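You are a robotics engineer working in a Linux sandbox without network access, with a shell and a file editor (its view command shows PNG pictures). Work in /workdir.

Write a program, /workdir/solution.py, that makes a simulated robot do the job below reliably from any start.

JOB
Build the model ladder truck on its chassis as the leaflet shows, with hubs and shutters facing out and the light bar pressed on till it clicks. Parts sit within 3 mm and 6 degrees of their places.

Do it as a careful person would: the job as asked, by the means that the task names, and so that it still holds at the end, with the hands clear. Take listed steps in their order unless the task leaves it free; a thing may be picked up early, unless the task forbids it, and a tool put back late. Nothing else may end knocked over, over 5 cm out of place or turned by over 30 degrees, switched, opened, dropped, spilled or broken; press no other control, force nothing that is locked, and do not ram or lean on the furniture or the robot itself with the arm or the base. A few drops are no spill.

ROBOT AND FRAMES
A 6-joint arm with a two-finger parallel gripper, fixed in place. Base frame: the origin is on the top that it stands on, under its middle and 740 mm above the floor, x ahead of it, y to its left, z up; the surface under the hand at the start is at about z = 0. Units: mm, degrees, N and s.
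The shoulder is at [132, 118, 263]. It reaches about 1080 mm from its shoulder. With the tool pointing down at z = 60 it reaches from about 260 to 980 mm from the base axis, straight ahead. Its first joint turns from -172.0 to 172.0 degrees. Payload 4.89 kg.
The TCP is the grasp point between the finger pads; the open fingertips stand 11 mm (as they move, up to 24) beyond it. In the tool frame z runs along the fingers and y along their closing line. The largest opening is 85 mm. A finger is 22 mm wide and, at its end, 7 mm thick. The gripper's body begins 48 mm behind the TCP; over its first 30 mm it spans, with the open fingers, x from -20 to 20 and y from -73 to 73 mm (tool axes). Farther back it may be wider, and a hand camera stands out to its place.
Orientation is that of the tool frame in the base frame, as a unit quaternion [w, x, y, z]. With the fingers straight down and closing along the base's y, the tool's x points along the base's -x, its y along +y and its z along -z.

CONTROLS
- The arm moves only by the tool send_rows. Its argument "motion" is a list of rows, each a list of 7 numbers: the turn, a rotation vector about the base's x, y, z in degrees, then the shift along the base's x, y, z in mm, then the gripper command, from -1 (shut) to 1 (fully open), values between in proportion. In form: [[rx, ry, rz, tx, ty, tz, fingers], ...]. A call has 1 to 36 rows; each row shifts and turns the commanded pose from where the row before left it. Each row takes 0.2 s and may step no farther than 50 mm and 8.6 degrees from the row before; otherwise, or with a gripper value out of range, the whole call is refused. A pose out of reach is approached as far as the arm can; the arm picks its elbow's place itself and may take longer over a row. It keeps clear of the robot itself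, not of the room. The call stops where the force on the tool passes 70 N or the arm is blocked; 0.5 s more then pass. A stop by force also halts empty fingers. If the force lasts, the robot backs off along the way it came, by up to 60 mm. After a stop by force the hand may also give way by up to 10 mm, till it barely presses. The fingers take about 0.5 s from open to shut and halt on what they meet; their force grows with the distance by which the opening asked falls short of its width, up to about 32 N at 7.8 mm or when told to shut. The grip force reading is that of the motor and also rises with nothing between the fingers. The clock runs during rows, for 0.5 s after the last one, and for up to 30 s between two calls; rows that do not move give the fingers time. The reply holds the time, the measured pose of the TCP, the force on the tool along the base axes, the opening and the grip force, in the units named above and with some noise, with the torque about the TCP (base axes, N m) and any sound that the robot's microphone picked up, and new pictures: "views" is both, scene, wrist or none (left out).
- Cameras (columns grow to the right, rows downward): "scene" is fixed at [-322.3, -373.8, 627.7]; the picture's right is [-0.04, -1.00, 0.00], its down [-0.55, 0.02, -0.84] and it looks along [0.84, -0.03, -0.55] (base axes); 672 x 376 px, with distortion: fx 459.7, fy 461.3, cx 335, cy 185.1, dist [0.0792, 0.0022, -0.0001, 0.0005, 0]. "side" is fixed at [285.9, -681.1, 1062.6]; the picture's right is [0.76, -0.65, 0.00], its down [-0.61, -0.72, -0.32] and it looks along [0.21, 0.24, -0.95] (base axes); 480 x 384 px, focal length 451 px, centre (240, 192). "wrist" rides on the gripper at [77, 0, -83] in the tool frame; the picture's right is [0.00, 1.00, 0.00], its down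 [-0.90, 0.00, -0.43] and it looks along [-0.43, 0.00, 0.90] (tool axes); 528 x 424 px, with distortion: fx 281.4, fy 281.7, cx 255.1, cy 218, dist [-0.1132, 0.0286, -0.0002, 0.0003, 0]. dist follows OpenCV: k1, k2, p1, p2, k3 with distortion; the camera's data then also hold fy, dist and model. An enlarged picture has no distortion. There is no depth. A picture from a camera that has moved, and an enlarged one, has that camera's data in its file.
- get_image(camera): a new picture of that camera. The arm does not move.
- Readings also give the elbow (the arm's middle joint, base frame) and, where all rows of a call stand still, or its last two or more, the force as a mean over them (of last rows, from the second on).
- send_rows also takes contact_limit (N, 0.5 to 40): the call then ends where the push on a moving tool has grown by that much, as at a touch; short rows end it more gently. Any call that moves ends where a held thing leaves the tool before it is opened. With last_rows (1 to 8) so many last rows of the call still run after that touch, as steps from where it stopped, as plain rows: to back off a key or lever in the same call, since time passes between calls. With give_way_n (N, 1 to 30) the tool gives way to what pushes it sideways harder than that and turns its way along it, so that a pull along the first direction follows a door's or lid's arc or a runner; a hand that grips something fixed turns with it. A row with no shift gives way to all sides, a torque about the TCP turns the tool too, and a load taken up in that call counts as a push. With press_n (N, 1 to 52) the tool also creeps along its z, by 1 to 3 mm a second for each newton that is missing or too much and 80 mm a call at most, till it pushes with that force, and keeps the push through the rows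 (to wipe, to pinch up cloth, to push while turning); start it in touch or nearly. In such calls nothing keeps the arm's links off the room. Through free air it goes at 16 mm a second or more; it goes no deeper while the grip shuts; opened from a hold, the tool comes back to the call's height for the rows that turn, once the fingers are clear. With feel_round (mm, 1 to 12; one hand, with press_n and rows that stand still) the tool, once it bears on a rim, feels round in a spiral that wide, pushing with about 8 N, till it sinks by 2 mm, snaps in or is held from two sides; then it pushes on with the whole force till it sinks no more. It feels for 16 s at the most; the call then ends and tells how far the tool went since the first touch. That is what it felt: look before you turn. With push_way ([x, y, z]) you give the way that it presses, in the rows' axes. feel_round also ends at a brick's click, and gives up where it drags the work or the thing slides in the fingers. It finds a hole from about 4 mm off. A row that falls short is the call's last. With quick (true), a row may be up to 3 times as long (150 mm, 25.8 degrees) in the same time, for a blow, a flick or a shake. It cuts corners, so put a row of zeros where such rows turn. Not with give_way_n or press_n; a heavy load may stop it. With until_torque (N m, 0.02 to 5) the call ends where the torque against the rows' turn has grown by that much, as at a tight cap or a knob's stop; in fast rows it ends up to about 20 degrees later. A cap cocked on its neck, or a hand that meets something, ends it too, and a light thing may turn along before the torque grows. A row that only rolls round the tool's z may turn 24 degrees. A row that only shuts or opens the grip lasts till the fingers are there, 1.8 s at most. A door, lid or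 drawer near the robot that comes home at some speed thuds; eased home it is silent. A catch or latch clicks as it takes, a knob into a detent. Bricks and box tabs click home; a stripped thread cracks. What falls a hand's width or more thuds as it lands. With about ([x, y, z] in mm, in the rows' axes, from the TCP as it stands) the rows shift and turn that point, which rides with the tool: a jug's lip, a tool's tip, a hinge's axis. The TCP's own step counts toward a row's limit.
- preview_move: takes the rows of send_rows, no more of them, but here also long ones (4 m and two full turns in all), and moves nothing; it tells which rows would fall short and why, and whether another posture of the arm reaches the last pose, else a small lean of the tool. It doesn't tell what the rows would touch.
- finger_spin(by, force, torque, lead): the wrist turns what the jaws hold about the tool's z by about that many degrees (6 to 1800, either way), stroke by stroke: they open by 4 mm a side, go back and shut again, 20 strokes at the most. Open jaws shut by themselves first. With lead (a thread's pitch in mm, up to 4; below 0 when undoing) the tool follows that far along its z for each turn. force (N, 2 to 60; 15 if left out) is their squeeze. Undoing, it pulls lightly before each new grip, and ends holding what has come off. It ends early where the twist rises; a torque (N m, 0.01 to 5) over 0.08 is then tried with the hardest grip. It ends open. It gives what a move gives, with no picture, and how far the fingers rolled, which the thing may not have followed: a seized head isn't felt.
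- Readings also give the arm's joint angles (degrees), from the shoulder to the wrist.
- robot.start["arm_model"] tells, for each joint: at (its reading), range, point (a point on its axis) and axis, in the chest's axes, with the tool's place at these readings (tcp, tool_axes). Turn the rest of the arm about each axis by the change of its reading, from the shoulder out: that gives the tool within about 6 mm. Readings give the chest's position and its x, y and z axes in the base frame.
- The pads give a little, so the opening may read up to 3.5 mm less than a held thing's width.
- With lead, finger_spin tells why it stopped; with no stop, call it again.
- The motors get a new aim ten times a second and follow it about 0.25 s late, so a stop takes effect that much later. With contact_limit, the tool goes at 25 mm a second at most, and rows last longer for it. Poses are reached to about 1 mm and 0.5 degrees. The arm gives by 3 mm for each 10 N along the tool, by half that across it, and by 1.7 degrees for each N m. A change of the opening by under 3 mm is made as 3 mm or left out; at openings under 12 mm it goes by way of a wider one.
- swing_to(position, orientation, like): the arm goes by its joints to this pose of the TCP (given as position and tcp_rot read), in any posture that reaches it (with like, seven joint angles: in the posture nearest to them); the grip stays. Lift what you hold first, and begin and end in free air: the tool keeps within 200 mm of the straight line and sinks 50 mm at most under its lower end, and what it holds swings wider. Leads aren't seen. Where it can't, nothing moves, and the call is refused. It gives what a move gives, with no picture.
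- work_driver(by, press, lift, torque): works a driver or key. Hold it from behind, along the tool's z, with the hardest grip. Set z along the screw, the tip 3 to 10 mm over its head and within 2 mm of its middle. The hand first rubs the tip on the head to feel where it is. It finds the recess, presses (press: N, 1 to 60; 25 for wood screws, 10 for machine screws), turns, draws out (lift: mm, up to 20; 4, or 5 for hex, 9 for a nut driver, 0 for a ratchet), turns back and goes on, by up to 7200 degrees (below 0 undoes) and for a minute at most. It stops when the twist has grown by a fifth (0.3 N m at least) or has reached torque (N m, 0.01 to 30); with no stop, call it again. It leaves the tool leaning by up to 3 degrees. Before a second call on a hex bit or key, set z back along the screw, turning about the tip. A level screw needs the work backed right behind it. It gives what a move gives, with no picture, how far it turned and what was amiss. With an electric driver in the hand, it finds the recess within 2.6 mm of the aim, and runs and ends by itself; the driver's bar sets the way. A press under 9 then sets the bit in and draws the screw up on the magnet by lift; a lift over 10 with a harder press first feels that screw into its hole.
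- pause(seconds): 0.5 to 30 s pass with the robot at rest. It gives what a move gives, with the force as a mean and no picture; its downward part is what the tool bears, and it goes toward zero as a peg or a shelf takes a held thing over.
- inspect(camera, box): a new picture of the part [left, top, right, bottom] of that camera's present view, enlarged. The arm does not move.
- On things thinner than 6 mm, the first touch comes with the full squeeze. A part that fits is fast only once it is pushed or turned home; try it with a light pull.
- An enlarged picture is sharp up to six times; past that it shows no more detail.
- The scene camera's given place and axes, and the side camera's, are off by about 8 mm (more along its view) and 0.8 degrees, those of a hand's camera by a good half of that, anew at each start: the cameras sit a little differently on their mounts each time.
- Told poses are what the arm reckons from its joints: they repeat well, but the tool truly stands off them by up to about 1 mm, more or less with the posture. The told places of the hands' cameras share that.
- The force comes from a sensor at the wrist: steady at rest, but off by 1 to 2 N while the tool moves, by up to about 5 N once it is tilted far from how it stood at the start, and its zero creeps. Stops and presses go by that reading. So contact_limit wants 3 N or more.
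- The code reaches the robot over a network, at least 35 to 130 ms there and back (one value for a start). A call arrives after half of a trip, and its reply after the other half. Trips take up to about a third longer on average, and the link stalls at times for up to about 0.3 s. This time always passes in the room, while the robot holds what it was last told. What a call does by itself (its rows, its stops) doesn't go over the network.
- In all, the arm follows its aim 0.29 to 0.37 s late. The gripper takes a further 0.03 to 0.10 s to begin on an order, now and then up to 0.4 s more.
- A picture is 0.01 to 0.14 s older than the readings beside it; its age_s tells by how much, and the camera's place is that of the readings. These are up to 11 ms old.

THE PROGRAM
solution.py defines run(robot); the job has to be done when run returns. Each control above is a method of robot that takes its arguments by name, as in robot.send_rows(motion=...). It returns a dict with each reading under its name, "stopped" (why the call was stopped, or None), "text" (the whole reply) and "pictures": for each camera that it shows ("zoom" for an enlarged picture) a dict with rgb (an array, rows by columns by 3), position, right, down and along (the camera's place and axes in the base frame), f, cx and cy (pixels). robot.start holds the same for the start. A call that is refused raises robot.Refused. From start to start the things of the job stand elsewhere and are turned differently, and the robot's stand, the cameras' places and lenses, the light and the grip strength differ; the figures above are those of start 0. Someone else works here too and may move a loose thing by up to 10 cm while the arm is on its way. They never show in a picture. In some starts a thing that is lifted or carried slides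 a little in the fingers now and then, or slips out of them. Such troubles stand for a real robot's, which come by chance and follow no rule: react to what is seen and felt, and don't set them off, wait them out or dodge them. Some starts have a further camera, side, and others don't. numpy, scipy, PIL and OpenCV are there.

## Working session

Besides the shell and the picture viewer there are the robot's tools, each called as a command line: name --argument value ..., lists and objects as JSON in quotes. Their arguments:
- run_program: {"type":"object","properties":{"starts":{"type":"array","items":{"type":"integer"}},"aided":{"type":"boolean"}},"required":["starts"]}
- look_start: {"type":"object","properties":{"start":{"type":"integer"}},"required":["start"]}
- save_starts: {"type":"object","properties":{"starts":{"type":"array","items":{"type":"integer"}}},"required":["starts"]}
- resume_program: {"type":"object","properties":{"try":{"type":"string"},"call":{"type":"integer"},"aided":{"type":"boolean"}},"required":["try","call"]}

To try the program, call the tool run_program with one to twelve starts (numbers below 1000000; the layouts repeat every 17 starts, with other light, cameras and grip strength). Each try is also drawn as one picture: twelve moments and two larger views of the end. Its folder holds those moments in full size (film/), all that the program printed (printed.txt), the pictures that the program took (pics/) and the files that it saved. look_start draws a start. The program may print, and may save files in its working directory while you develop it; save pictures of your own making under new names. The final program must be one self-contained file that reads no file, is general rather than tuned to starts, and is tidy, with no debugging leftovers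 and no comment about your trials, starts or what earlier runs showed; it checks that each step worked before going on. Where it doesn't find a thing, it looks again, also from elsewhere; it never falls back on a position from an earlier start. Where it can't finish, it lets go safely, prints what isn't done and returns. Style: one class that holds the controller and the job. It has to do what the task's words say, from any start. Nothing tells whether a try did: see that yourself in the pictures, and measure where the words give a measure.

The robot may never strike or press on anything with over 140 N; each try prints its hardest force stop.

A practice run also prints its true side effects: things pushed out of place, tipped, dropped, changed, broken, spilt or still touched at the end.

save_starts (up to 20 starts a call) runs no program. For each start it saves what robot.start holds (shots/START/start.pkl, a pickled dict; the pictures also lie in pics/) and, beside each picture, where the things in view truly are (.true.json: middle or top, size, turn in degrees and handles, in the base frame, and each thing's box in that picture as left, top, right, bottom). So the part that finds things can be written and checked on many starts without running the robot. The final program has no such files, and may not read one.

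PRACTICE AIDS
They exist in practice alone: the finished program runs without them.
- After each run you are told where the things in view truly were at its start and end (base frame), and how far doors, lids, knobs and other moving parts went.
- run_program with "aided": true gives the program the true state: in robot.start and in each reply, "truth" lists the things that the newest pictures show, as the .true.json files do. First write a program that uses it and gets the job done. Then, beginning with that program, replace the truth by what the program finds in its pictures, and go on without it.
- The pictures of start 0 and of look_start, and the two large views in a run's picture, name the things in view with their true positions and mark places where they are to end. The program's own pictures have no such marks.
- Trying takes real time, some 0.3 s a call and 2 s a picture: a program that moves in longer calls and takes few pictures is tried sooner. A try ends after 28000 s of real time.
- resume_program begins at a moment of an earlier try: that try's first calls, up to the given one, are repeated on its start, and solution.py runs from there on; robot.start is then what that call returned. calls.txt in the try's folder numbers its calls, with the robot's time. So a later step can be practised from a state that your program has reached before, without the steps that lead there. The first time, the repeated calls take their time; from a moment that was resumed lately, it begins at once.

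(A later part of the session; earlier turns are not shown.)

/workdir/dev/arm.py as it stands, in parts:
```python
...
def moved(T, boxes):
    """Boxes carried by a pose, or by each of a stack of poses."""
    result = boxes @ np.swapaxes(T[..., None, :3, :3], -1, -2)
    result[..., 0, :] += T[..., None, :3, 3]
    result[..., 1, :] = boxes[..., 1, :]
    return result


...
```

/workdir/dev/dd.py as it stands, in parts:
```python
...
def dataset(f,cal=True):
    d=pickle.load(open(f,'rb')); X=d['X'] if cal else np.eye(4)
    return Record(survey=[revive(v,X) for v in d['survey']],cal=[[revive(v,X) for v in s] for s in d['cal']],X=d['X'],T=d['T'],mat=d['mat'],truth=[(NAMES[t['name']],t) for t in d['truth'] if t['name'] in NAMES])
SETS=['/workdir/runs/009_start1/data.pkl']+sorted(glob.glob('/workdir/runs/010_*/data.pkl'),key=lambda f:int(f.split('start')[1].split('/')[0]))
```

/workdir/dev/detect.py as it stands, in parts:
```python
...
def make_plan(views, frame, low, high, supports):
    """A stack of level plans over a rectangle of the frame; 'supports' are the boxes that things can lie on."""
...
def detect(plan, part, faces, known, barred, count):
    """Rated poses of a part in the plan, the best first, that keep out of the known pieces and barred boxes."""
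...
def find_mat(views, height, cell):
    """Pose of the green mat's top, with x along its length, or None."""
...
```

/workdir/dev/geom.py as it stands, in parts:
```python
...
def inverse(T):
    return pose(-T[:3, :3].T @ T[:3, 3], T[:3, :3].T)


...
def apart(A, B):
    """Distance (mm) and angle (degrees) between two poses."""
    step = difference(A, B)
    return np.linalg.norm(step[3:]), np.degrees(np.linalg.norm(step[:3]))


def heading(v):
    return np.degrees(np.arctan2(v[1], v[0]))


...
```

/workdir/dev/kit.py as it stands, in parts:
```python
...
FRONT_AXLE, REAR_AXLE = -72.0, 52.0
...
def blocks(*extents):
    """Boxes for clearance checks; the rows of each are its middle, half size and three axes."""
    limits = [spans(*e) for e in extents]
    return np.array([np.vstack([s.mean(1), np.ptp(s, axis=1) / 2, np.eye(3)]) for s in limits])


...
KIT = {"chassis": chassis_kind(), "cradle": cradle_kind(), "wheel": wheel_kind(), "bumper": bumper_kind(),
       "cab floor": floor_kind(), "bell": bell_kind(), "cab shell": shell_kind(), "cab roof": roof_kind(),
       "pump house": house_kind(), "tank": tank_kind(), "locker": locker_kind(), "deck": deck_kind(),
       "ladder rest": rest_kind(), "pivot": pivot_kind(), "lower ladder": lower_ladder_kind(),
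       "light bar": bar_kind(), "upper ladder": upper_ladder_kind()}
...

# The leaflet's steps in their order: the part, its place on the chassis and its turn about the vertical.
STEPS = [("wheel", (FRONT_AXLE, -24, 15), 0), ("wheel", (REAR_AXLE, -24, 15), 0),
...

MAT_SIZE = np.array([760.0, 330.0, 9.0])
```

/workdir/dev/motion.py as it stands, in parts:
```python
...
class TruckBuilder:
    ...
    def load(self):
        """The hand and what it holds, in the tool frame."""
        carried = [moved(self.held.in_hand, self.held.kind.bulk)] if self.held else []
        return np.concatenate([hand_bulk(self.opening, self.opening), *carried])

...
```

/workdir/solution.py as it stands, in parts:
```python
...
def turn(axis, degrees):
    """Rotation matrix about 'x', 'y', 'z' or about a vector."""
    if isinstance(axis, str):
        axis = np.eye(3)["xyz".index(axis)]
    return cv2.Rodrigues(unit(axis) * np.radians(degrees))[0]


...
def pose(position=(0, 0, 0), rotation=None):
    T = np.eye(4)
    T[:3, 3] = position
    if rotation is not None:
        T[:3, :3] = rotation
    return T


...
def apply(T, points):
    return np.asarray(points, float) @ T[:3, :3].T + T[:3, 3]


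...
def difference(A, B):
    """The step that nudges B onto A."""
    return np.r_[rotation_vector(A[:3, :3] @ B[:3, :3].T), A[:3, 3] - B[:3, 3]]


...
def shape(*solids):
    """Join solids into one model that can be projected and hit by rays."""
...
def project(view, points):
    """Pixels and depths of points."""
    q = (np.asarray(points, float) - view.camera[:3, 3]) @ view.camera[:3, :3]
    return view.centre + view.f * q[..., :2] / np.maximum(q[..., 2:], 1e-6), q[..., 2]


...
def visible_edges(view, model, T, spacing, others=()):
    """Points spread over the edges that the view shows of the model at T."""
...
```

```bash
cd /workdir && cat dev/grasp.py dev/motion.py dev/x_survey.py dev/build.py dev/dd.py dev/layouts.py dev/t_plan.py; ls
```

```text
from detect import *


# ---------------------------------------------------------------- choosing grips

PAD_WIDTH, PAD_LENGTH = 22.0, 37.0
STEEPEST_LEAN, REGRIP_COST = 52.0, 3.0
FINGER_PLAY = (7.0, 4.5, 2.5)


def grips_on(hold, middle):
    """Tool poses that pinch a pair of faces, each with a cost for small contact and a long lever."""
    closing, u, v = np.roll(np.eye(3), -hold.axis, 0)
    centre = hold.patch.mean(1)
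    half = np.abs([u, v]) @ np.ptp(hold.patch, axis=1) / 2
    a, b = np.meshgrid(*[np.linspace(-h, h, int(4 * h) + 1)[1::2] for h in half])
    points = a.reshape(-1, 1) * u + b.reshape(-1, 1) * v
    reach = tip_reach(np.ptp(hold.patch[hold.axis]))
    offsets = [k * s for s in (0, 3, 6, 12, 20, 30, 40, 50, 60) for k in SIDES][1:]
    for angle, offset in itertools.product(np.radians(np.arange(0, 360, 10)), offsets):
        along = np.cos(angle) * u + np.sin(angle) * v
        aside = np.cross(closing, along)
        strip = points[np.abs(points @ aside - offset) < PAD_WIDTH / 2]
        if not len(strip):
            continue
        deep = strip @ along
        for depth in (3.5, 4.8, 6.2, 8, 10.5, 13, 16, 20, 25):
            tip = deep.min() - 0.5 + depth
            touched = strip[(deep < tip) & (deep > tip - PAD_LENGTH)]
            if len(touched) < min(60, 0.7 * len(points)) or tip > deep.max() + 5:
                continue
            lever = np.linalg.norm((centre + touched.mean(0) - middle) * [1, 1, 0.4])
            cost = 130 / len(touched) + lever / 14 + abs(touched.mean(0) @ aside - offset) / 10
            for k in SIDES:
                yield pose(centre + offset * aside + (tip - reach) * along, np.c_[k * aside, k * closing, along]), cost


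def grips_of(part):
    """All the ways to hold a kind of part in which the hand meets it only with its pads."""
    if not hasattr(part, "grips"):
        columns = []
        for hold in part.holds:
            poses, cost = (np.array(c) for c in zip(*grips_on(hold, part.model.middle)))
            width = np.ptp(hold.patch[hold.axis])
            free = clearance(moved(poses, hand_bulk(width + 0.8, width + 0.8)), part.bulk, 1.0) > 0.3
            columns.append((poses[free], cost[free], np.full(free.sum(), width)))
        poses, cost, width = (np.concatenate(c) for c in zip(*columns))
        part.grips = Record(pose=poses, cost=cost, width=width)
    return part.grips


def hand_costs(tools, widths, ground, things, plays, least):
    """Cost of standing the hand at each pose (inf where it does not fit) and the opening to use there."""
    lean = np.degrees(np.arccos(np.clip(-tools[:, 2, 2], -1, 1)))
    cost, opening = np.full(len(tools), np.inf), widths.copy()
    usable = np.flatnonzero(lean < STEEPEST_LEAN)
    usable = usable[reachable(tools[usable]) & reachable(raised(tools[usable], 55.0))]
    for width in np.unique(widths[usable]):
        index = usable[widths[usable] == width]
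        index = index[clearance(moved(tools[index], hand_bulk(width, width + 2 * plays[0])), ground, 1.0) > 0.7]
        for rank, play in enumerate(plays):
            wide = min(width + 2 * play, FULL_OPENING)
            gap = clearance(moved(tools[index], hand_bulk(width, wide)), things, 8.0)
            crowding = np.where(gap > least, 2 / (np.maximum(gap, 0) + 0.6) + 0.5 * rank, np.inf)
            better = crowding < cost[index]
            cost[index[better]], opening[index[better]] = crowding[better], wide
            index = index[gap < 8.0]
    return cost + (lean / 22) ** 2, opening


def stand_costs(grips, wanted, places, *surroundings):
    """hand_costs for the wanted grips with the part at each of several places; shape (places, grips)."""
    cost, opening = np.full((2, len(places), len(grips.pose)), np.inf)
    index = np.flatnonzero(wanted)
    tools = (np.array(places)[:, None] @ grips.pose[index]).reshape(-1, 4, 4)
    found = hand_costs(tools, np.tile(grips.width[index], len(places)), *surroundings)
    cost[:, index], opening[:, index] = (f.reshape(len(places), -1) for f in found)
    return cost, opening


def spare_places(part, face, mat, things, near, yaws):
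    """For each yaw, a roomy place on the mat where the part could lie on the given face."""
    x, y = np.mgrid[-340:341:20, -120:121:20].reshape(2, -1)
    spots = np.array([mat @ pose((a, b, 0)) for a, b in zip(x, y)])
    spots = spots[np.abs(np.linalg.norm(spots[:, :3, 3] - BASE_AXIS, axis=1) - 580) < 260]
    detour = np.linalg.norm(spots[:, :3, 3] - near, axis=1)
    places = []
    for yaw in yaws:
        options = spots @ pose(rotation=turn("z", yaw)) @ resting(part.model, face)
        extent = np.ptp(part.model.corners @ (inverse(mat) @ options[0])[:2, :3].T, axis=0) / 2
        on_mat = np.all(np.abs(apply(inverse(mat), spots[:, :3, 3])[:, :2]) + extent < MAT_SIZE[:2] / 2 - 12, 1)
        gap = clearance(moved(options, part.bulk), things, 32.0)
        score = np.where(on_mat & (gap > 6), gap - detour / 40, -np.inf)
        if np.isfinite(score.max()):
            places.append(options[score.argmax()])
    return places


def askew(tools, widths, angle):
    """Tool poses turned about the vertical through their fingertips."""
    tips = tools[:, :3, 3] + tools[:, :3, 2] * tip_reach(widths)[:, None]
    result = pose(rotation=turn("z", angle)) @ tools
    result[:, :3, 3] += tips - tips @ turn("z", angle).T
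    return result


def askew_costs(part, T, grips, wanted, ground, things):
    """For a part out of square reach: the cost and tool pose of taking it askew, so that it turns in the jaws."""
    cost, tools = np.full(len(grips.pose), np.inf), np.zeros((len(grips.pose), 4, 4))
    index = np.flatnonzero(wanted)
    square, widths = T @ grips.pose[index], grips.width[index]
    for angle in [k * a for a in range(8, 72, 8) for k in SIDES]:
        turned = askew(square, widths, angle)
        price = hand_costs(turned, widths, ground, things, [FULL_OPENING], 2.0)[0] + abs(angle) / 8
        fits = np.flatnonzero(price < cost[index])
        fits = fits[clearance(moved(turned[fits], hand_bulk(FULL_OPENING, FULL_OPENING)), moved(T, part.bulk), 4.0) > 3]
        for share in (0.33, 0.67, 1.0):
            swung = askew(square[fits], widths[fits], share * angle) @ np.linalg.inv(grips.pose[index[fits]])
            price[fits] += np.clip(1 - clearance(moved(swung, part.bulk), things, 2.0), 0, None) / 3
        fits = fits[price[fits] < cost[index[fits]]]
        cost[index[fits]], tools[index[fits]] = price[fits], turned[fits]
    return cost, tools


def plan_move(part, T, seat, mat, ground, things):
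    """How to take a part lying at T, and where to: to its seat or, for a new grip, to a spare place."""
    grips = grips_of(part)
    everything = np.ones(len(grips.pose), bool)
    seats = [shifted(seat @ A, [0, 0, part.let_go]) for A in part.alike]
    at_seat = stand_costs(grips, everything, seats, ground, things, [3.5], 0.4)[0]
    direct = grips.cost + at_seat.min(0)
    lying = np.array([T @ A for A in part.alike])
    at_start, opening = stand_costs(grips, everything, lying, ground, things, FINGER_PLAY, 1.2)
    start = at_start.argmin(0), np.arange(len(grips.pose))
    taking, opening, tools = at_start[start], opening[start], lying[start[0]] @ grips.pose
    total, onward, places = taking + direct, direct, []
    target = [None] * len(total)
    for faces in (FACES[:1], distinct_faces(part)):
        if total.min() < direct.min() + REGRIP_COST + 2:
            break
        if places and np.isfinite(total.min()):
            break
        places = [P for face in faces for P in spare_places(part, face, mat, things, T[:3, 3], range(0, 360, 30))]
        if not places:
            continue
        size = part.model.high - part.model.low
        slender = [size[k] / np.delete(size, k).min() for k in np.abs(np.array(places)[:, 2, :3]).argmax(1)]
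        at_spare = stand_costs(grips, everything, places, ground, things, FINGER_PLAY[:1], 2.0)[0]
        at_spare += np.array(slender)[:, None] / 8
        for _ in range(3):
            via = at_spare + np.min(at_spare + onward, axis=1, keepdims=True)
            again = 0.5 * grips.cost + via.min(0) + REGRIP_COST
            onward = np.minimum(onward, again)
        if not np.isfinite(taking + again).any():
            taking, tools = askew_costs(part, T, grips, np.isfinite(again), ground, things)
            opening = np.full(len(taking), FULL_OPENING)
        for k in np.flatnonzero(taking + again < total):
            total[k], target[k] = taking[k] + again[k], places[via[:, k].argmin()]
    k = total.argmin()
    if not np.isfinite(total[k]):
        return None
    return Record(tool=tools[k], grip=grips.pose[k], width=grips.width[k], opening=opening[k], spare=target[k],
                  cost=total[k], start=lying[start[0][k]])
from grasp import *


class TruckBuilder:
    """Drives the arm, keeps track of the parts and builds the truck."""

    def __init__(self, robot):
        self.robot = robot
        self.note(robot.start)
        self.grip = float(min(1.0, 2 * self.opening / FULL_OPENING - 1))
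        self.told_mount = inverse(self.tool) @ make_view(robot.start["pictures"]["wrist"]).told
        self.mount_error = np.eye(4)
        self.mat = self.chassis = self.held = None
        self.room = np.zeros((0, 5, 3))
        self.pieces = []

    # ------------------------------------------------------------ moving

    def note(self, reply):
        w, x, y, z = reply["tcp_rot"]
        self.tool = pose(reply["position"], Rotation.from_quat([x, y, z, w]).as_matrix())
        self.opening, self.force = reply["opening"], np.array(reply["ft_force"], float)
        return reply

    def follow(self, path, **options):
        """Send the tool through the poses; returns why it was stopped, if it was."""
        steps = [difference(B, A) for A, B in zip([self.tool, *path], path)]
        rows = [[*np.degrees(s[:3]).tolist(), *s[3:].tolist(), self.grip] for s in steps]
        for first in range(0, len(rows), 36):
            try:
                reply = self.note(self.robot.send_rows(motion=rows[first:first + 36], **options))
            except self.robot.Refused as reason:
                raise RuntimeError(f"a move was refused: {reason}") from None
            if reply["stopped"]:
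                return reply["stopped"]
        return None

    def glide(self, goal, step=30.0, **options):
        """Go straight to the goal; it is an error not to get there."""
        self.arrive(self.follow(between(self.tool, goal, step, 6.0)[1:], **options), goal)

    def arrive(self, stopped, goal):
        distance, angle = apart(self.tool, goal)
        if stopped or distance > 6 or angle > 3:
            raise RuntimeError(f"the arm stopped {distance:.0f} mm short: {stopped or 'out of reach'}")

    def settle(self, goal):
        """Take out what a move has left of its error."""
        for _ in range(3):
            self.glide(goal)
            distance, angle = apart(self.tool, goal)
            if distance < 0.2 and angle < 0.15:
                break

    def obstacles(self, *leave_out):
        things = [p for p in self.pieces if p.pose is not None and not any(p is q for q in (self.held, *leave_out))]
        return np.concatenate([self.room, *[moved(p.pose, p.kind.bulk) for p in things]])

    def load(self):
        """The hand and what it holds, in the tool frame."""
        carried = [moved(self.held.in_hand, self.held.kind.bulk)] if self.held else []
        return np.concatenate([hand_bulk(self.opening, self.opening), *carried])

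    def route(self, goal, margin=14.0):
        """A path to the goal that rises as far as it must to clear everything."""
        line = between(self.tool, goal, 12.0, 4.0)
        load, obstacles = self.load(), self.obstacles()
        lift, todo = np.zeros(len(line)), np.arange(len(line))
        while len(todo) and lift.max() < 320:
            todo = todo[clearance(moved(raised(line[todo], lift[todo]), load), obstacles, margin) < margin]
            lift[todo] += 8.0
        index = np.arange(len(line))
        lift = np.max(lift - 8.0 * np.maximum(np.abs(index[:, None] - index) - 1, 0), axis=1)
        line = raised(line, lift)
        return np.concatenate([between(self.tool, line[0], 12.0, 4.0), line, between(line[-1], goal, 12.0, 4.0)])

    def travel(self, goal):
        """Go to the goal over everything in the way."""
        fine, path = self.route(goal), [self.tool]
        longest = 26.0 if self.held else 40.0
        for here, ahead in zip(fine, [*fine[1:], None]):
            if ahead is None or np.any(np.greater(apart(path[-1], ahead), (longest, 8.2))):
                path.append(here)
        self.arrive(self.follow(path[1:] + [goal]), goal)

    def set_opening(self, width):
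        self.grip = float(np.clip(2 * width / FULL_OPENING - 1, -1, 1))
        self.follow([self.tool] * 2)

    # ------------------------------------------------------------ looking

    def sighted(self, point, camera):
        """Pixel and depth of a point in the wrist camera's full picture."""
        lens = self.robot.start["pictures"]["wrist"]
        q = apply(inverse(camera), point)
        xy = q[:2] / max(q[2], 1.0)
        k1, k2 = lens.get("dist", (0, 0))[:2]
        square = min(xy @ xy, 1.5)
        return np.array([lens["cx"], lens["cy"]]) + lens["f"] * xy * (1 + k1 * square + k2 * square ** 2), q[2]

    def photograph(self, point, radius):
        """An enlarged wrist picture of the surroundings of a point."""
        lens = self.robot.start["pictures"]["wrist"]
        size = np.array(lens["rgb"].shape[1::-1])
        pixel, depth = self.sighted(point, self.tool @ self.told_mount @ self.mount_error)
        half = size / 2 * np.clip(2 * radius * lens["f"] / max(depth, 50.0) / size[1], 1 / 6, 1)
        middle = np.clip(pixel, half, size - half)
        frame = np.round([*middle - half, *middle + half]).astype(int).tolist()
        view = make_view(self.robot.inspect(camera="wrist", box=frame)["pictures"]["zoom"])
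        view.camera = view.told @ self.mount_error
        view.tool = view.told @ inverse(self.told_mount)
        view.opening = self.opening
        view.blockers = [(finger_shape(self.opening), view.tool)]
        return view

    def standpoint(self, point, yaw, slant, distance):
        """The tool pose from which the camera sees a point at a slant from the vertical, clear of the fingers."""
        def looking(angle):
            return turn("z", yaw) @ [np.sin(np.radians(angle)), 0, -np.cos(np.radians(angle))]
        along, right = looking(slant + 17), turn("z", yaw)[:, 1]
        camera = pose(point - distance * looking(slant), np.c_[right, np.cross(along, right), along])
        return camera @ inverse(self.told_mount @ self.mount_error)

    def go_look(self, point, yaw, slant, distance, unlike=(), hiders=()):
        """Take the camera to the free standpoint nearest to the one asked for that sees the point."""
        choices = list(itertools.product(range(-180, 180, 15), (0, 15, 30, 45, -15, -30), (1, 1.25, 1.6, 2.1)))
        choices = [(dy, ds, k) for dy, ds, k in choices if 0 <= slant + ds <= 62]
        poses = np.array([self.standpoint(point, yaw + dy, slant + ds, distance * k) for dy, ds, k in choices])
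        eyes = (poses @ self.told_mount)[:, :3, 3]
        cost = np.array([abs(dy) / 40 + abs(ds) / 20 + 3 * (k - 1) for dy, ds, k in choices])
        for view in unlike:
            angle = np.degrees(np.arccos(np.clip(unit(eyes - point) @ unit(view.camera[:3, 3] - point), -1, 1)))
            cost += np.maximum(35 - angle, 0) / 5
        cost += 20 * (cast_all(hiders, point, unit(eyes - point)) < np.inf)
        cost[~reachable(poses, 12.0)] = np.inf
        load, obstacles = self.load(), self.obstacles()
        for k in np.argsort(cost)[:np.isfinite(cost).sum()]:
            if clearance(moved(poses[k], load), obstacles, 25.0) >= 25.0:
                self.travel(poses[k])
                return
        raise RuntimeError("there is no place to look from")

    def survey(self, points, radius=130.0, distance=300.0):
        views = []
        for point in points:
            self.go_look(point, heading(self.mat[:3, 0]), 8, distance)
            views.append(self.photograph(point, radius))
        return views

    def mat_points(self):
        return [apply(self.mat, (x, y * (-1) ** k, 0)) for k, x in enumerate(np.linspace(-375, 375, 7)) for y in (-115, 0, 115)]

    def furnish(self, sides):
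        """The table, the mat and the leaflet that leans beside it, as obstacles."""
        length, width, thickness = MAT_SIZE / [2, 2, 1]
        leaflets = [moved(pose((0, (width + 28) * k, -thickness), turn("z", 90 - 90 * k) @ turn("x", -26)),
                          blocks((218, (0, 60), (0, 325)))) for k in sides]
        self.room = moved(self.mat, np.concatenate([blocks((length, width, (-60, 0)), (2000, 2000, (-200, -thickness))), *leaflets]))
from motion import *
import pickle
def keep(v): return dict(rgb=v.rgb,f=v.f,centre=v.centre,told=v.told,tool=v.tool,opening=v.opening)
def run(robot):
    np.set_printoptions(precision=2,suppress=True,linewidth=200)
    b=TruckBuilder(robot)
    b.mat=find_mat([make_view(p) for p in robot.start['pictures'].values()],9,8)
    b.furnish(SIDES)
    views=b.survey(b.mat_points())
    ch=[t for t in robot.start['truth'] if 'chassis' in t['name']][0]
    C=pose((*ch['centre'][:2],9),turn('z',ch['yaw']))
    b.pieces=[Record(pose=C,kind=KIT['chassis'])]
    st=[]
    for yaw,slant in [(0,10),(-80,10),(-150,25),(0,45),(80,45),(150,10)]:
        b.go_look(apply(C,(0,0,30)),ch['yaw']+yaw,slant,260)
        st.append([b.photograph(apply(C,(x,0,30)),85) for x in (-75,75)])
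    X,T=calibrate(st,KIT['chassis'].model,C)
    d=difference(X,np.eye(4)); print(np.degrees(d[:3]),d[3:],difference(T,C),fit(sum(st,[]),KIT['chassis'].model,T,spread(1,1,1,1),[.35]).support)
    pickle.dump(dict(survey=[keep(v) for v in views],cal=[[keep(v) for v in s] for s in st],X=X,T=T,mat=b.mat,truth=robot.start['truth']),open('data.pkl','wb'))
"""build.py main.py module... -> solution.py"""
import sys,re
out=[]
for k,f in enumerate(sys.argv[1:]):
    s=open('/workdir/dev/'+f+'.py').read()
    if k: s=re.sub(r'\Afrom \w+ import \*\n+','',s)
    cont=s.startswith('class Part')
    if cont: s=s.split('\n',1)[1]
    out.append(('' if not k else '\n' if cont else '\n\n')+s.strip('\n')+'\n')
open('/workdir/solution.py','w').write(''.join(out))
import sys,pickle,glob; sys.path.insert(0,'/workdir/dev')
from grasp import *
np.set_printoptions(precision=2,suppress=True,linewidth=200)
def revive(d,X=np.eye(4)):
    rgb=d['rgb']; tone=cv2.GaussianBlur(np.sqrt(rgb.astype(np.float32)+8)*16,(0,0),0.8)
    return Record(rgb=rgb,tone=tone,f=d['f'],centre=d['centre'],size=np.array(rgb.shape[1::-1]),told=d['told'],camera=d['told']@X,tool=d['tool'],opening=d['opening'],blockers=[(finger_shape(d['opening']),d['tool'])])
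def draw(view,model,T,others=(),spacing=3,scale=1,im=None,col=(255,0,255)):
    if im is None: im=cv2.resize(view.rgb[:,:,::-1],None,fx=scale,fy=scale,interpolation=cv2.INTER_CUBIC)
    m=visible_edges(view,model,T,spacing,others)
    for u in project(view,apply(T,m.local))[0]:
        x,y=np.round((u+.5)*scale-.5).astype(int); im[y,x]=col
    return im
def tile(ims,cols,s=1):
    h=max(i.shape[0] for i in ims); w=max(i.shape[1] for i in ims); rows=-(-len(ims)//cols)
    W=np.zeros((h*rows,w*cols,3),np.uint8)
    for k,i in enumerate(ims): W[(k//cols)*h:(k//cols)*h+i.shape[0],(k%cols)*w:(k%cols)*w+i.shape[1]]=i
    return W if s==1 else cv2.resize(W,None,fx=s,fy=s,interpolation=cv2.INTER_AREA)
NAMES={'model truck chassis':'chassis','model wheel':'wheel','silver bumper':'bumper','cab floor':'cab floor','red cab shell':'cab shell','white cab roof':'cab roof','silver pump house':'pump house','blue water tank':'tank','red side locker':'locker','silver top deck':'deck','yellow ladder pivot':'pivot','black ladder rest':'ladder rest'}
def dataset(f,cal=True):
    d=pickle.load(open(f,'rb')); X=d['X'] if cal else np.eye(4)
    return Record(survey=[revive(v,X) for v in d['survey']],cal=[[revive(v,X) for v in s] for s in d['cal']],X=d['X'],T=d['T'],mat=d['mat'],truth=[(NAMES[t['name']],t) for t in d['truth'] if t['name'] in NAMES])
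SETS=['/workdir/runs/009_start1/data.pkl']+sorted(glob.glob('/workdir/runs/010_*/data.pkl'),key=lambda f:int(f.split('start')[1].split('/')[0]))
"""detect everything in the saved surveys -> dev/layouts.pkl"""
import sys,time; sys.path.insert(0,'/workdir/dev')
from dd import *
ORDER=['chassis','deck','cab roof','pump house','tank','locker','locker','cab shell','cab floor','lower ladder','upper ladder','pivot']+['cradled wheel']*4+['bumper','light bar','bell','ladder rest']
def one(f):
    d=dataset(f); t0=time.time()
    mat=d.T@pose((0,-82,0)); mat=pose(mat[:3,3],turn('z',heading(mat[:3,0])))
    plan=make_plan(d.survey,mat,(-450,-220),(450,250),moved(mat,blocks((380,165,(-9,0)))))
    barred=moved(mat,blocks((215,(200,400),(-20,100))))
    known=[]; later=[]; out=''
    for n in ORDER:
        r=detect(plan,KIT[n],FACES[:1],known,barred,4)
        if r and r[0].rating>(.58 if 'wheel' not in n else .5): known.append(Record(name=n,kind=KIT[n],pose=r[0].pose))
        else: later.append(n)
    for n in later:
        r=detect(plan,KIT[n],distinct_faces(KIT[n]),known,barred,8); out+=f' later {n} '+str(np.array([x.rating for x in r[:4]]))
        known.append(Record(name=n,kind=KIT[n],pose=r[0].pose))
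    for p in known:
        n,k,T=p.name,p.kind,p.pose; tr=[t for m,t in d.truth if m==n.replace('cradled ','')]
        if tr:
            t=min(tr,key=lambda t:np.linalg.norm(apply(T,k.model.middle)[:2]-t['centre'][:2])); e=np.linalg.norm(apply(T,k.model.middle)[:2]-t['centre'][:2])
            a=abs(wrapped(heading(T[:3,0])-t['yaw'])); a=min(a,180-a) if len(k.alike)>1 or 'wheel' in n else a
            if e>3 or a>4: out+=' %s!%.0fmm,%.0fdeg'%(n,e,a)
        tilt=np.degrees(np.arccos(T[2,2]))
        if tilt<6.5: p.pose=pose((*T[:2,3],mat[2,3]),turn('z',heading(T[:3,0])))
    print(f.split('/')[-2],'%.0fs'%(time.time()-t0),out,flush=True)
    return f.split('start')[1][:-9],mat,d.T,[(p.name,p.pose) for p in known]
if __name__=='__main__':
    from multiprocessing import Pool
    pickle.dump(Pool(2).map(one,SETS),open('/workdir/dev/layouts.pkl','wb'))
import sys,time; sys.path.insert(0,'/workdir/dev')
from dd import *
from motion import TruckBuilder
def one(L):
    name,mat,C,things=L; o=Record(mat=mat); TruckBuilder.furnish(o,[1]); P=[]; lines=[]
    for n,T in things:
        if n=='cradled wheel': P+=[Record(name='wheel',kind=KIT['wheel'],pose=T,on=0),Record(name='cradle',kind=KIT['cradle'],pose=T,on=0)]
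        else: P.append(Record(name=n,kind=KIT[n],pose=T,on=0))
    for n,at,yaw in STEPS:
        p=[q for q in P if q.name==n and not q.on][0]; seat=C@pose(at,turn('z',yaw)); txt=''
        for hop in range(4):
            th=np.concatenate([o.room[2:]]+[moved(q.pose,q.kind.bulk) for q in P if q is not p]); t0=time.time()
            m=plan_move(p.kind,p.pose,seat,mat,o.room[:2],th)
            if m is None: txt+=' NONE'; break
            tip=m.grip[:3,3]+m.grip[:3,2]*tip_reach(m.width); lean=np.degrees(np.arccos(-m.tool[2,2].clip(-1,1))); sk=apart(m.tool,m.start@m.grip)[1]
            txt+=' [w%.0f+%.0f tip %s lean %.0f%s c%.1f %.1fs]'%(m.width,m.opening-m.width,np.round(tip,1),lean,' skew %.0f'%sk if sk>1 else '',m.cost,time.time()-t0)
            if m.spare is None: break
            p.pose=m.spare
        p.pose=seat; p.on=1
        if name=='1' or hop or m is None or lean>5: lines.append(f'{name} {n}{txt}')
    return lines
from multiprocessing import Pool
for l in Pool(2).map(one,pickle.load(open('/workdir/dev/layouts.pkl','rb'))): print('\n'.join(l))
dev
pics
runs
shots
solution.py
start0
```

```bash
cd /workdir && ls start0/pics runs | head -60; cat runs/009_start1/calls.txt | head -8; ls runs/009_start1; python - <<'E'
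import json
d=json.load(open('shots/0/pics/000_scene.true.json')) if 0 else None
import glob
print(glob.glob('shots/0/*/*'))
E
```

```text
runs:
002_start1
003_start1
004_start1
005_start1
006_start1
007_start1
008_start1
009_start1
010_start0
010_start10
010_start11
010_start12
010_start2
010_start3
010_start4
010_start5
010_start6
010_start7
010_start8
010_start9

start0/pics:
000_scene.json
000_scene.png
000_side.json
000_side.png
000_wrist.json
000_wrist.png
1 2.4 s send_rows
2 2.4 s inspect
3 4.1 s send_rows
4 4.2 s inspect
5 5.9 s send_rows
6 6.0 s inspect
7 7.7 s send_rows
8 7.7 s inspect
calls.txt
data.pkl
film
film.png
pics
printed.txt
solution.py
['shots/0/pics/000_wrist.true.json', 'shots/0/pics/000_scene.png', 'shots/0/pics/000_side.true.json', 'shots/0/pics/000_wrist.json', 'shots/0/pics/000_scene.json', 'shots/0/pics/000_scene.true.json', 'shots/0/pics/000_wrist.png', 'shots/0/pics/000_side.json', 'shots/0/pics/000_side.png']
```

View /workdir/start0/pics/000_scene.png

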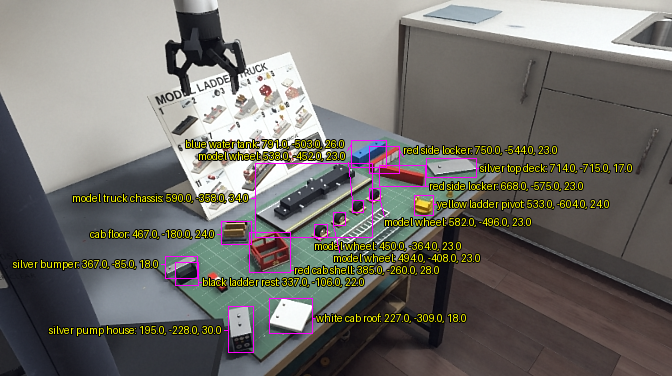

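```bash
cd /workdir && cat > dev/t_mat.py <<'E'
import sys,time; sys.path.insert(0,'/workdir/dev')
from dd import *
def one(f):
    d=dataset(f); raw=dataset(f,False); t0=time.time()
    plan=make_plan(raw.survey,d.mat,(-300,-200),(300,200),moved(d.mat,blocks((380,165,(-9,0)))))
    r=detect(plan,KIT['chassis'],FACES[:1],[],np.zeros((0,5,3)),3)
    m=find_mat(d.survey,d.T[2,3],3); e=inverse(d.T)@m
    return f.split('/')[-2],np.array([x.rating for x in r]),round(r[0].lead),np.array(apart(r[0].pose,d.T)),e[:3,3],round(heading(e[:3,0]),1),round(time.time()-t0,1)
from multiprocessing import Pool
for l in Pool(2).map(one,SETS): print(*l)
E
python dev/t_mat.py
```

```text
009_start1 [0.67 0.55 0.49] 886 [6.83 0.37] [ -1.05 -80.35  -0.02] 0.1 5.0
010_start0 [0.78 0.65 0.57] 1014 [8.39 0.4 ] [ -0.71 -81.19   0.02] 0.1 4.5
010_start2 [0.77 0.68 0.61] 1039 [7.55 0.3 ] [ -0.51 -81.72   0.05] 0.0 4.4
010_start3 [0.79 0.64 0.57] 1037 [3.12 0.36] [ -0.04 -80.98  -0.02] 0.1 4.6
010_start4 [0.77 0.63 0.54] 992 [6.23 0.37] [ -0.19 -79.61   0.1 ] 0.2 4.7
010_start5 [0.78 0.64 0.54] 984 [3.3  0.26] [  0.64 -81.9   -0.12] 0.1 4.9
010_start6 [0.65 0.58 0.57] 567 [12.24  0.64] [  0.29 -79.6   -0.1 ] 0.1 4.7
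010_start7 [0.77 0.64 0.53] 939 [5.09 0.44] [  0.42 -80.8    0.1 ] 0.1 4.4
010_start8 [0.76 0.63 0.55] 896 [10.12  0.2 ] [ -0.67 -79.93   0.05] -0.1 4.7
010_start9 [0.75 0.62 0.54] 935 [8.39 0.61] [  0.43 -85.09  -0.05] 0.1 5.2
010_start10 [0.77 0.64 0.57] 963 [3.25 0.58] [  0.29 -81.05  -0.21] 0.1 4.6
010_start11 [0.77 0.63 0.57] 965 [5.15 0.91] [ -0.08 -81.59  -0.19] -0.1 5.3
010_start12 [0.78 0.63 0.58] 933 [9.7  0.52] [ -0.35 -81.26  -0.03] -0.0 3.1
```

```bash
cd /workdir && cat > dev/build.py <<'E'
"""build.py [final] [module...] -> solution.py"""
import sys,re
args=sys.argv[1:]; final=args[:1]==['final']; args=args[final:]
mods=args or 'geom kit arm fit detect grasp motion search handle job'.split()+([] if final else ['debug'])
out=[]
for k,f in enumerate(mods):
    s=open('/workdir/dev/'+f+'.py').read()
    if k: s=re.sub(r'\Afrom \w+ import \*\n+','',s)
    cont=s.startswith('class Part')
    if cont: s=s.split('\n',1)[1]
    if final: s=''.join(l for l in s.splitlines(True) if '# DEV' not in l)
    out.append(('' if not k else '\n' if cont else '\n\n')+s.strip('\n')+'\n')
open('/workdir/solution.py','w').write(''.join(out))
compile(''.join(out),'solution.py','exec')
E
cat > dev/debug.py <<'E'
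from grasp import *
import os, time, pickle
np.set_printoptions(precision=2, suppress=True, linewidth=200)
DEBUG = Record(pictures=0, calls=0)
def log(*a):
    with open('log.txt', 'a') as f: print(DEBUG.calls, *[np.round(x, 2) if isinstance(x, (float, np.floating)) else x for x in a], file=f)
def off(A, B):
    """A in B's frame"""
    d = difference(inverse(B) @ A, np.eye(4)); return np.r_[d[3:], np.degrees(d[:3])]
def rated(r): return 'r%.2f s%.2f c%.2f n%d' % (r.rating, r.support, r.colour, r.count) + (' lead %.0f' % r.lead if hasattr(r, 'lead') else '')
def snap(tag, views, model, T, others=()):
    os.makedirs('fits', exist_ok=True); ims = []
    for v in views:
        im = v.rgb[:, :, ::-1].copy()
        for u in project(v, apply(T, visible_edges(v, model, T, 4, others).local))[0]:
            x, y = np.round(u).astype(int); im[y, x] = (255, 0, 255)
        ims.append(im)
    h = max(i.shape[0] for i in ims)
    DEBUG.pictures += 1
    cv2.imwrite('fits/%04d_%s.jpg' % (DEBUG.calls, tag.replace(' ', '_')), np.hstack([np.pad(i, ((0, h - i.shape[0]), (0, 0), (0, 0))) for i in ims]), [1, 88])
class Spy:
    def __init__(s, robot): s.r = robot; s.start = robot.start; s.Refused = robot.Refused
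    def __getattr__(s, n):
        def call(**k):
            r = getattr(s.r, n)(**k); DEBUG.calls += 1
            if r.get('stopped'): log('   stopped:', r['stopped'])
            if r.get('sound'): log('   sound:', r['sound'])
            return r
        return call
E
python - <<'E'
import re
s=open('/workdir/dev/kit.py').read()
old=s[s.index("# The leaflet's steps"):s.index("MAT_SIZE =")]
new='''# The leaflet's steps in their order: the part, its place and turn on the chassis, and the part that bears it.
STEPS = [Record(name=name, place=pose(at, turn("z", yaw)), host=host) for name, at, yaw, host in [
    ("wheel", (FRONT_AXLE, -24, 15), 0, None), ("wheel", (REAR_AXLE, -24, 15), 0, None),
    ("wheel", (FRONT_AXLE, 24, 15), 180, None), ("wheel", (REAR_AXLE, 24, 15), 180, None),
    ("cab floor", (-72, 0, 44), 0, None), ("bumper", (-112, 0, 30), 0, None),
    ("bell", (-112, -20, 42), 0, "bumper"), ("cab shell", (-72, 0, 47), 0, "cab floor"),
    ("cab roof", (-72, 0, 79), 0, "cab shell"), ("pump house", (-24, 0, 44), 0, None), ("tank", (52, 0, 44), 0, None),
    ("locker", (52, 22.3, 44), 180, None), ("locker", (52, -22.3, 44), 0, None), ("deck", (52, 0, 72), 0, "tank"),
    ("ladder rest", (-24, 0, 80), 0, "pump house"), ("pivot", (84, 0, 81), 0, "deck"),
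    ("lower ladder", (11.8, 0, 99), 0, None), ("light bar", (-90, 0, 91), 0, "cab roof"),
    ("upper ladder", (11.8, 0, 101), 0, "lower ladder")]]

'''
print(old)
open('/workdir/dev/kit_steps_new.txt','w').write(new)
E
ls runs/00[2-5]*/pics | head -40; ls pics | head -50
```

```text
# The leaflet's steps in their order: the part, its place on the chassis and its turn about the vertical.
STEPS = [("wheel", (FRONT_AXLE, -24, 15), 0), ("wheel", (REAR_AXLE, -24, 15), 0),
         ("wheel", (FRONT_AXLE, 24, 15), 180), ("wheel", (REAR_AXLE, 24, 15), 180),
         ("bumper", (-112, 0, 30), 0), ("cab floor", (-72, 0, 44), 0),
         ("bell", (-112, -20, 42), 0), ("cab shell", (-72, 0, 47), 0), ("cab roof", (-72, 0, 79), 0),
         ("pump house", (-24, 0, 44), 0), ("tank", (52, 0, 44), 0),
         ("locker", (52, 22.3, 44), 180), ("locker", (52, -22.3, 44), 0), ("deck", (52, 0, 72), 0),
         ("ladder rest", (-24, 0, 80), 0), ("pivot", (84, 0, 81), 0), ("lower ladder", (11.8, 0, 99), 0),
         ("light bar", (-90, 0, 91), 0), ("upper ladder", (11.8, 0, 101), 0)]


runs/002_start1/pics:
000_scene.json
000_scene.png
000_side.json
000_side.png
000_wrist.json
000_wrist.png

runs/003_start1/pics:
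000_scene.json
000_scene.png
000_side.json
000_side.png
000_wrist.json
000_wrist.png
001_zoom.json
001_zoom.png
003_wrist.json
003_wrist.png

runs/004_start1/pics:
000_scene.json
000_scene.png
000_side.json
000_side.png
000_wrist.json
000_wrist.png
002_wrist.json
002_wrist.png
003_zoom.json
003_zoom.png
004_zoom.json
004_zoom.png
005_zoom.json
005_zoom.png
006_zoom.json
006_zoom.png
007_zoom.json
007_zoom.png
008_zoom.json
leafA.png
leafB.png
leafC.png
m.png
m2.png
m_bar.png
m_bell.png
m_bumper.png
m_deck.png
m_floor.png
m_house.png
m_ladA.png
m_ladB.png
m_locker.png
m_pivot.png
m_rest.png
m_roof.png
m_scene_a.png
m_scene_b.png
m_shell.png
m_side_a.png
m_side_b.png
m_tank.png
m_upA.png
m_upB.png
m_w1.png
m_w4.png
r.png
```

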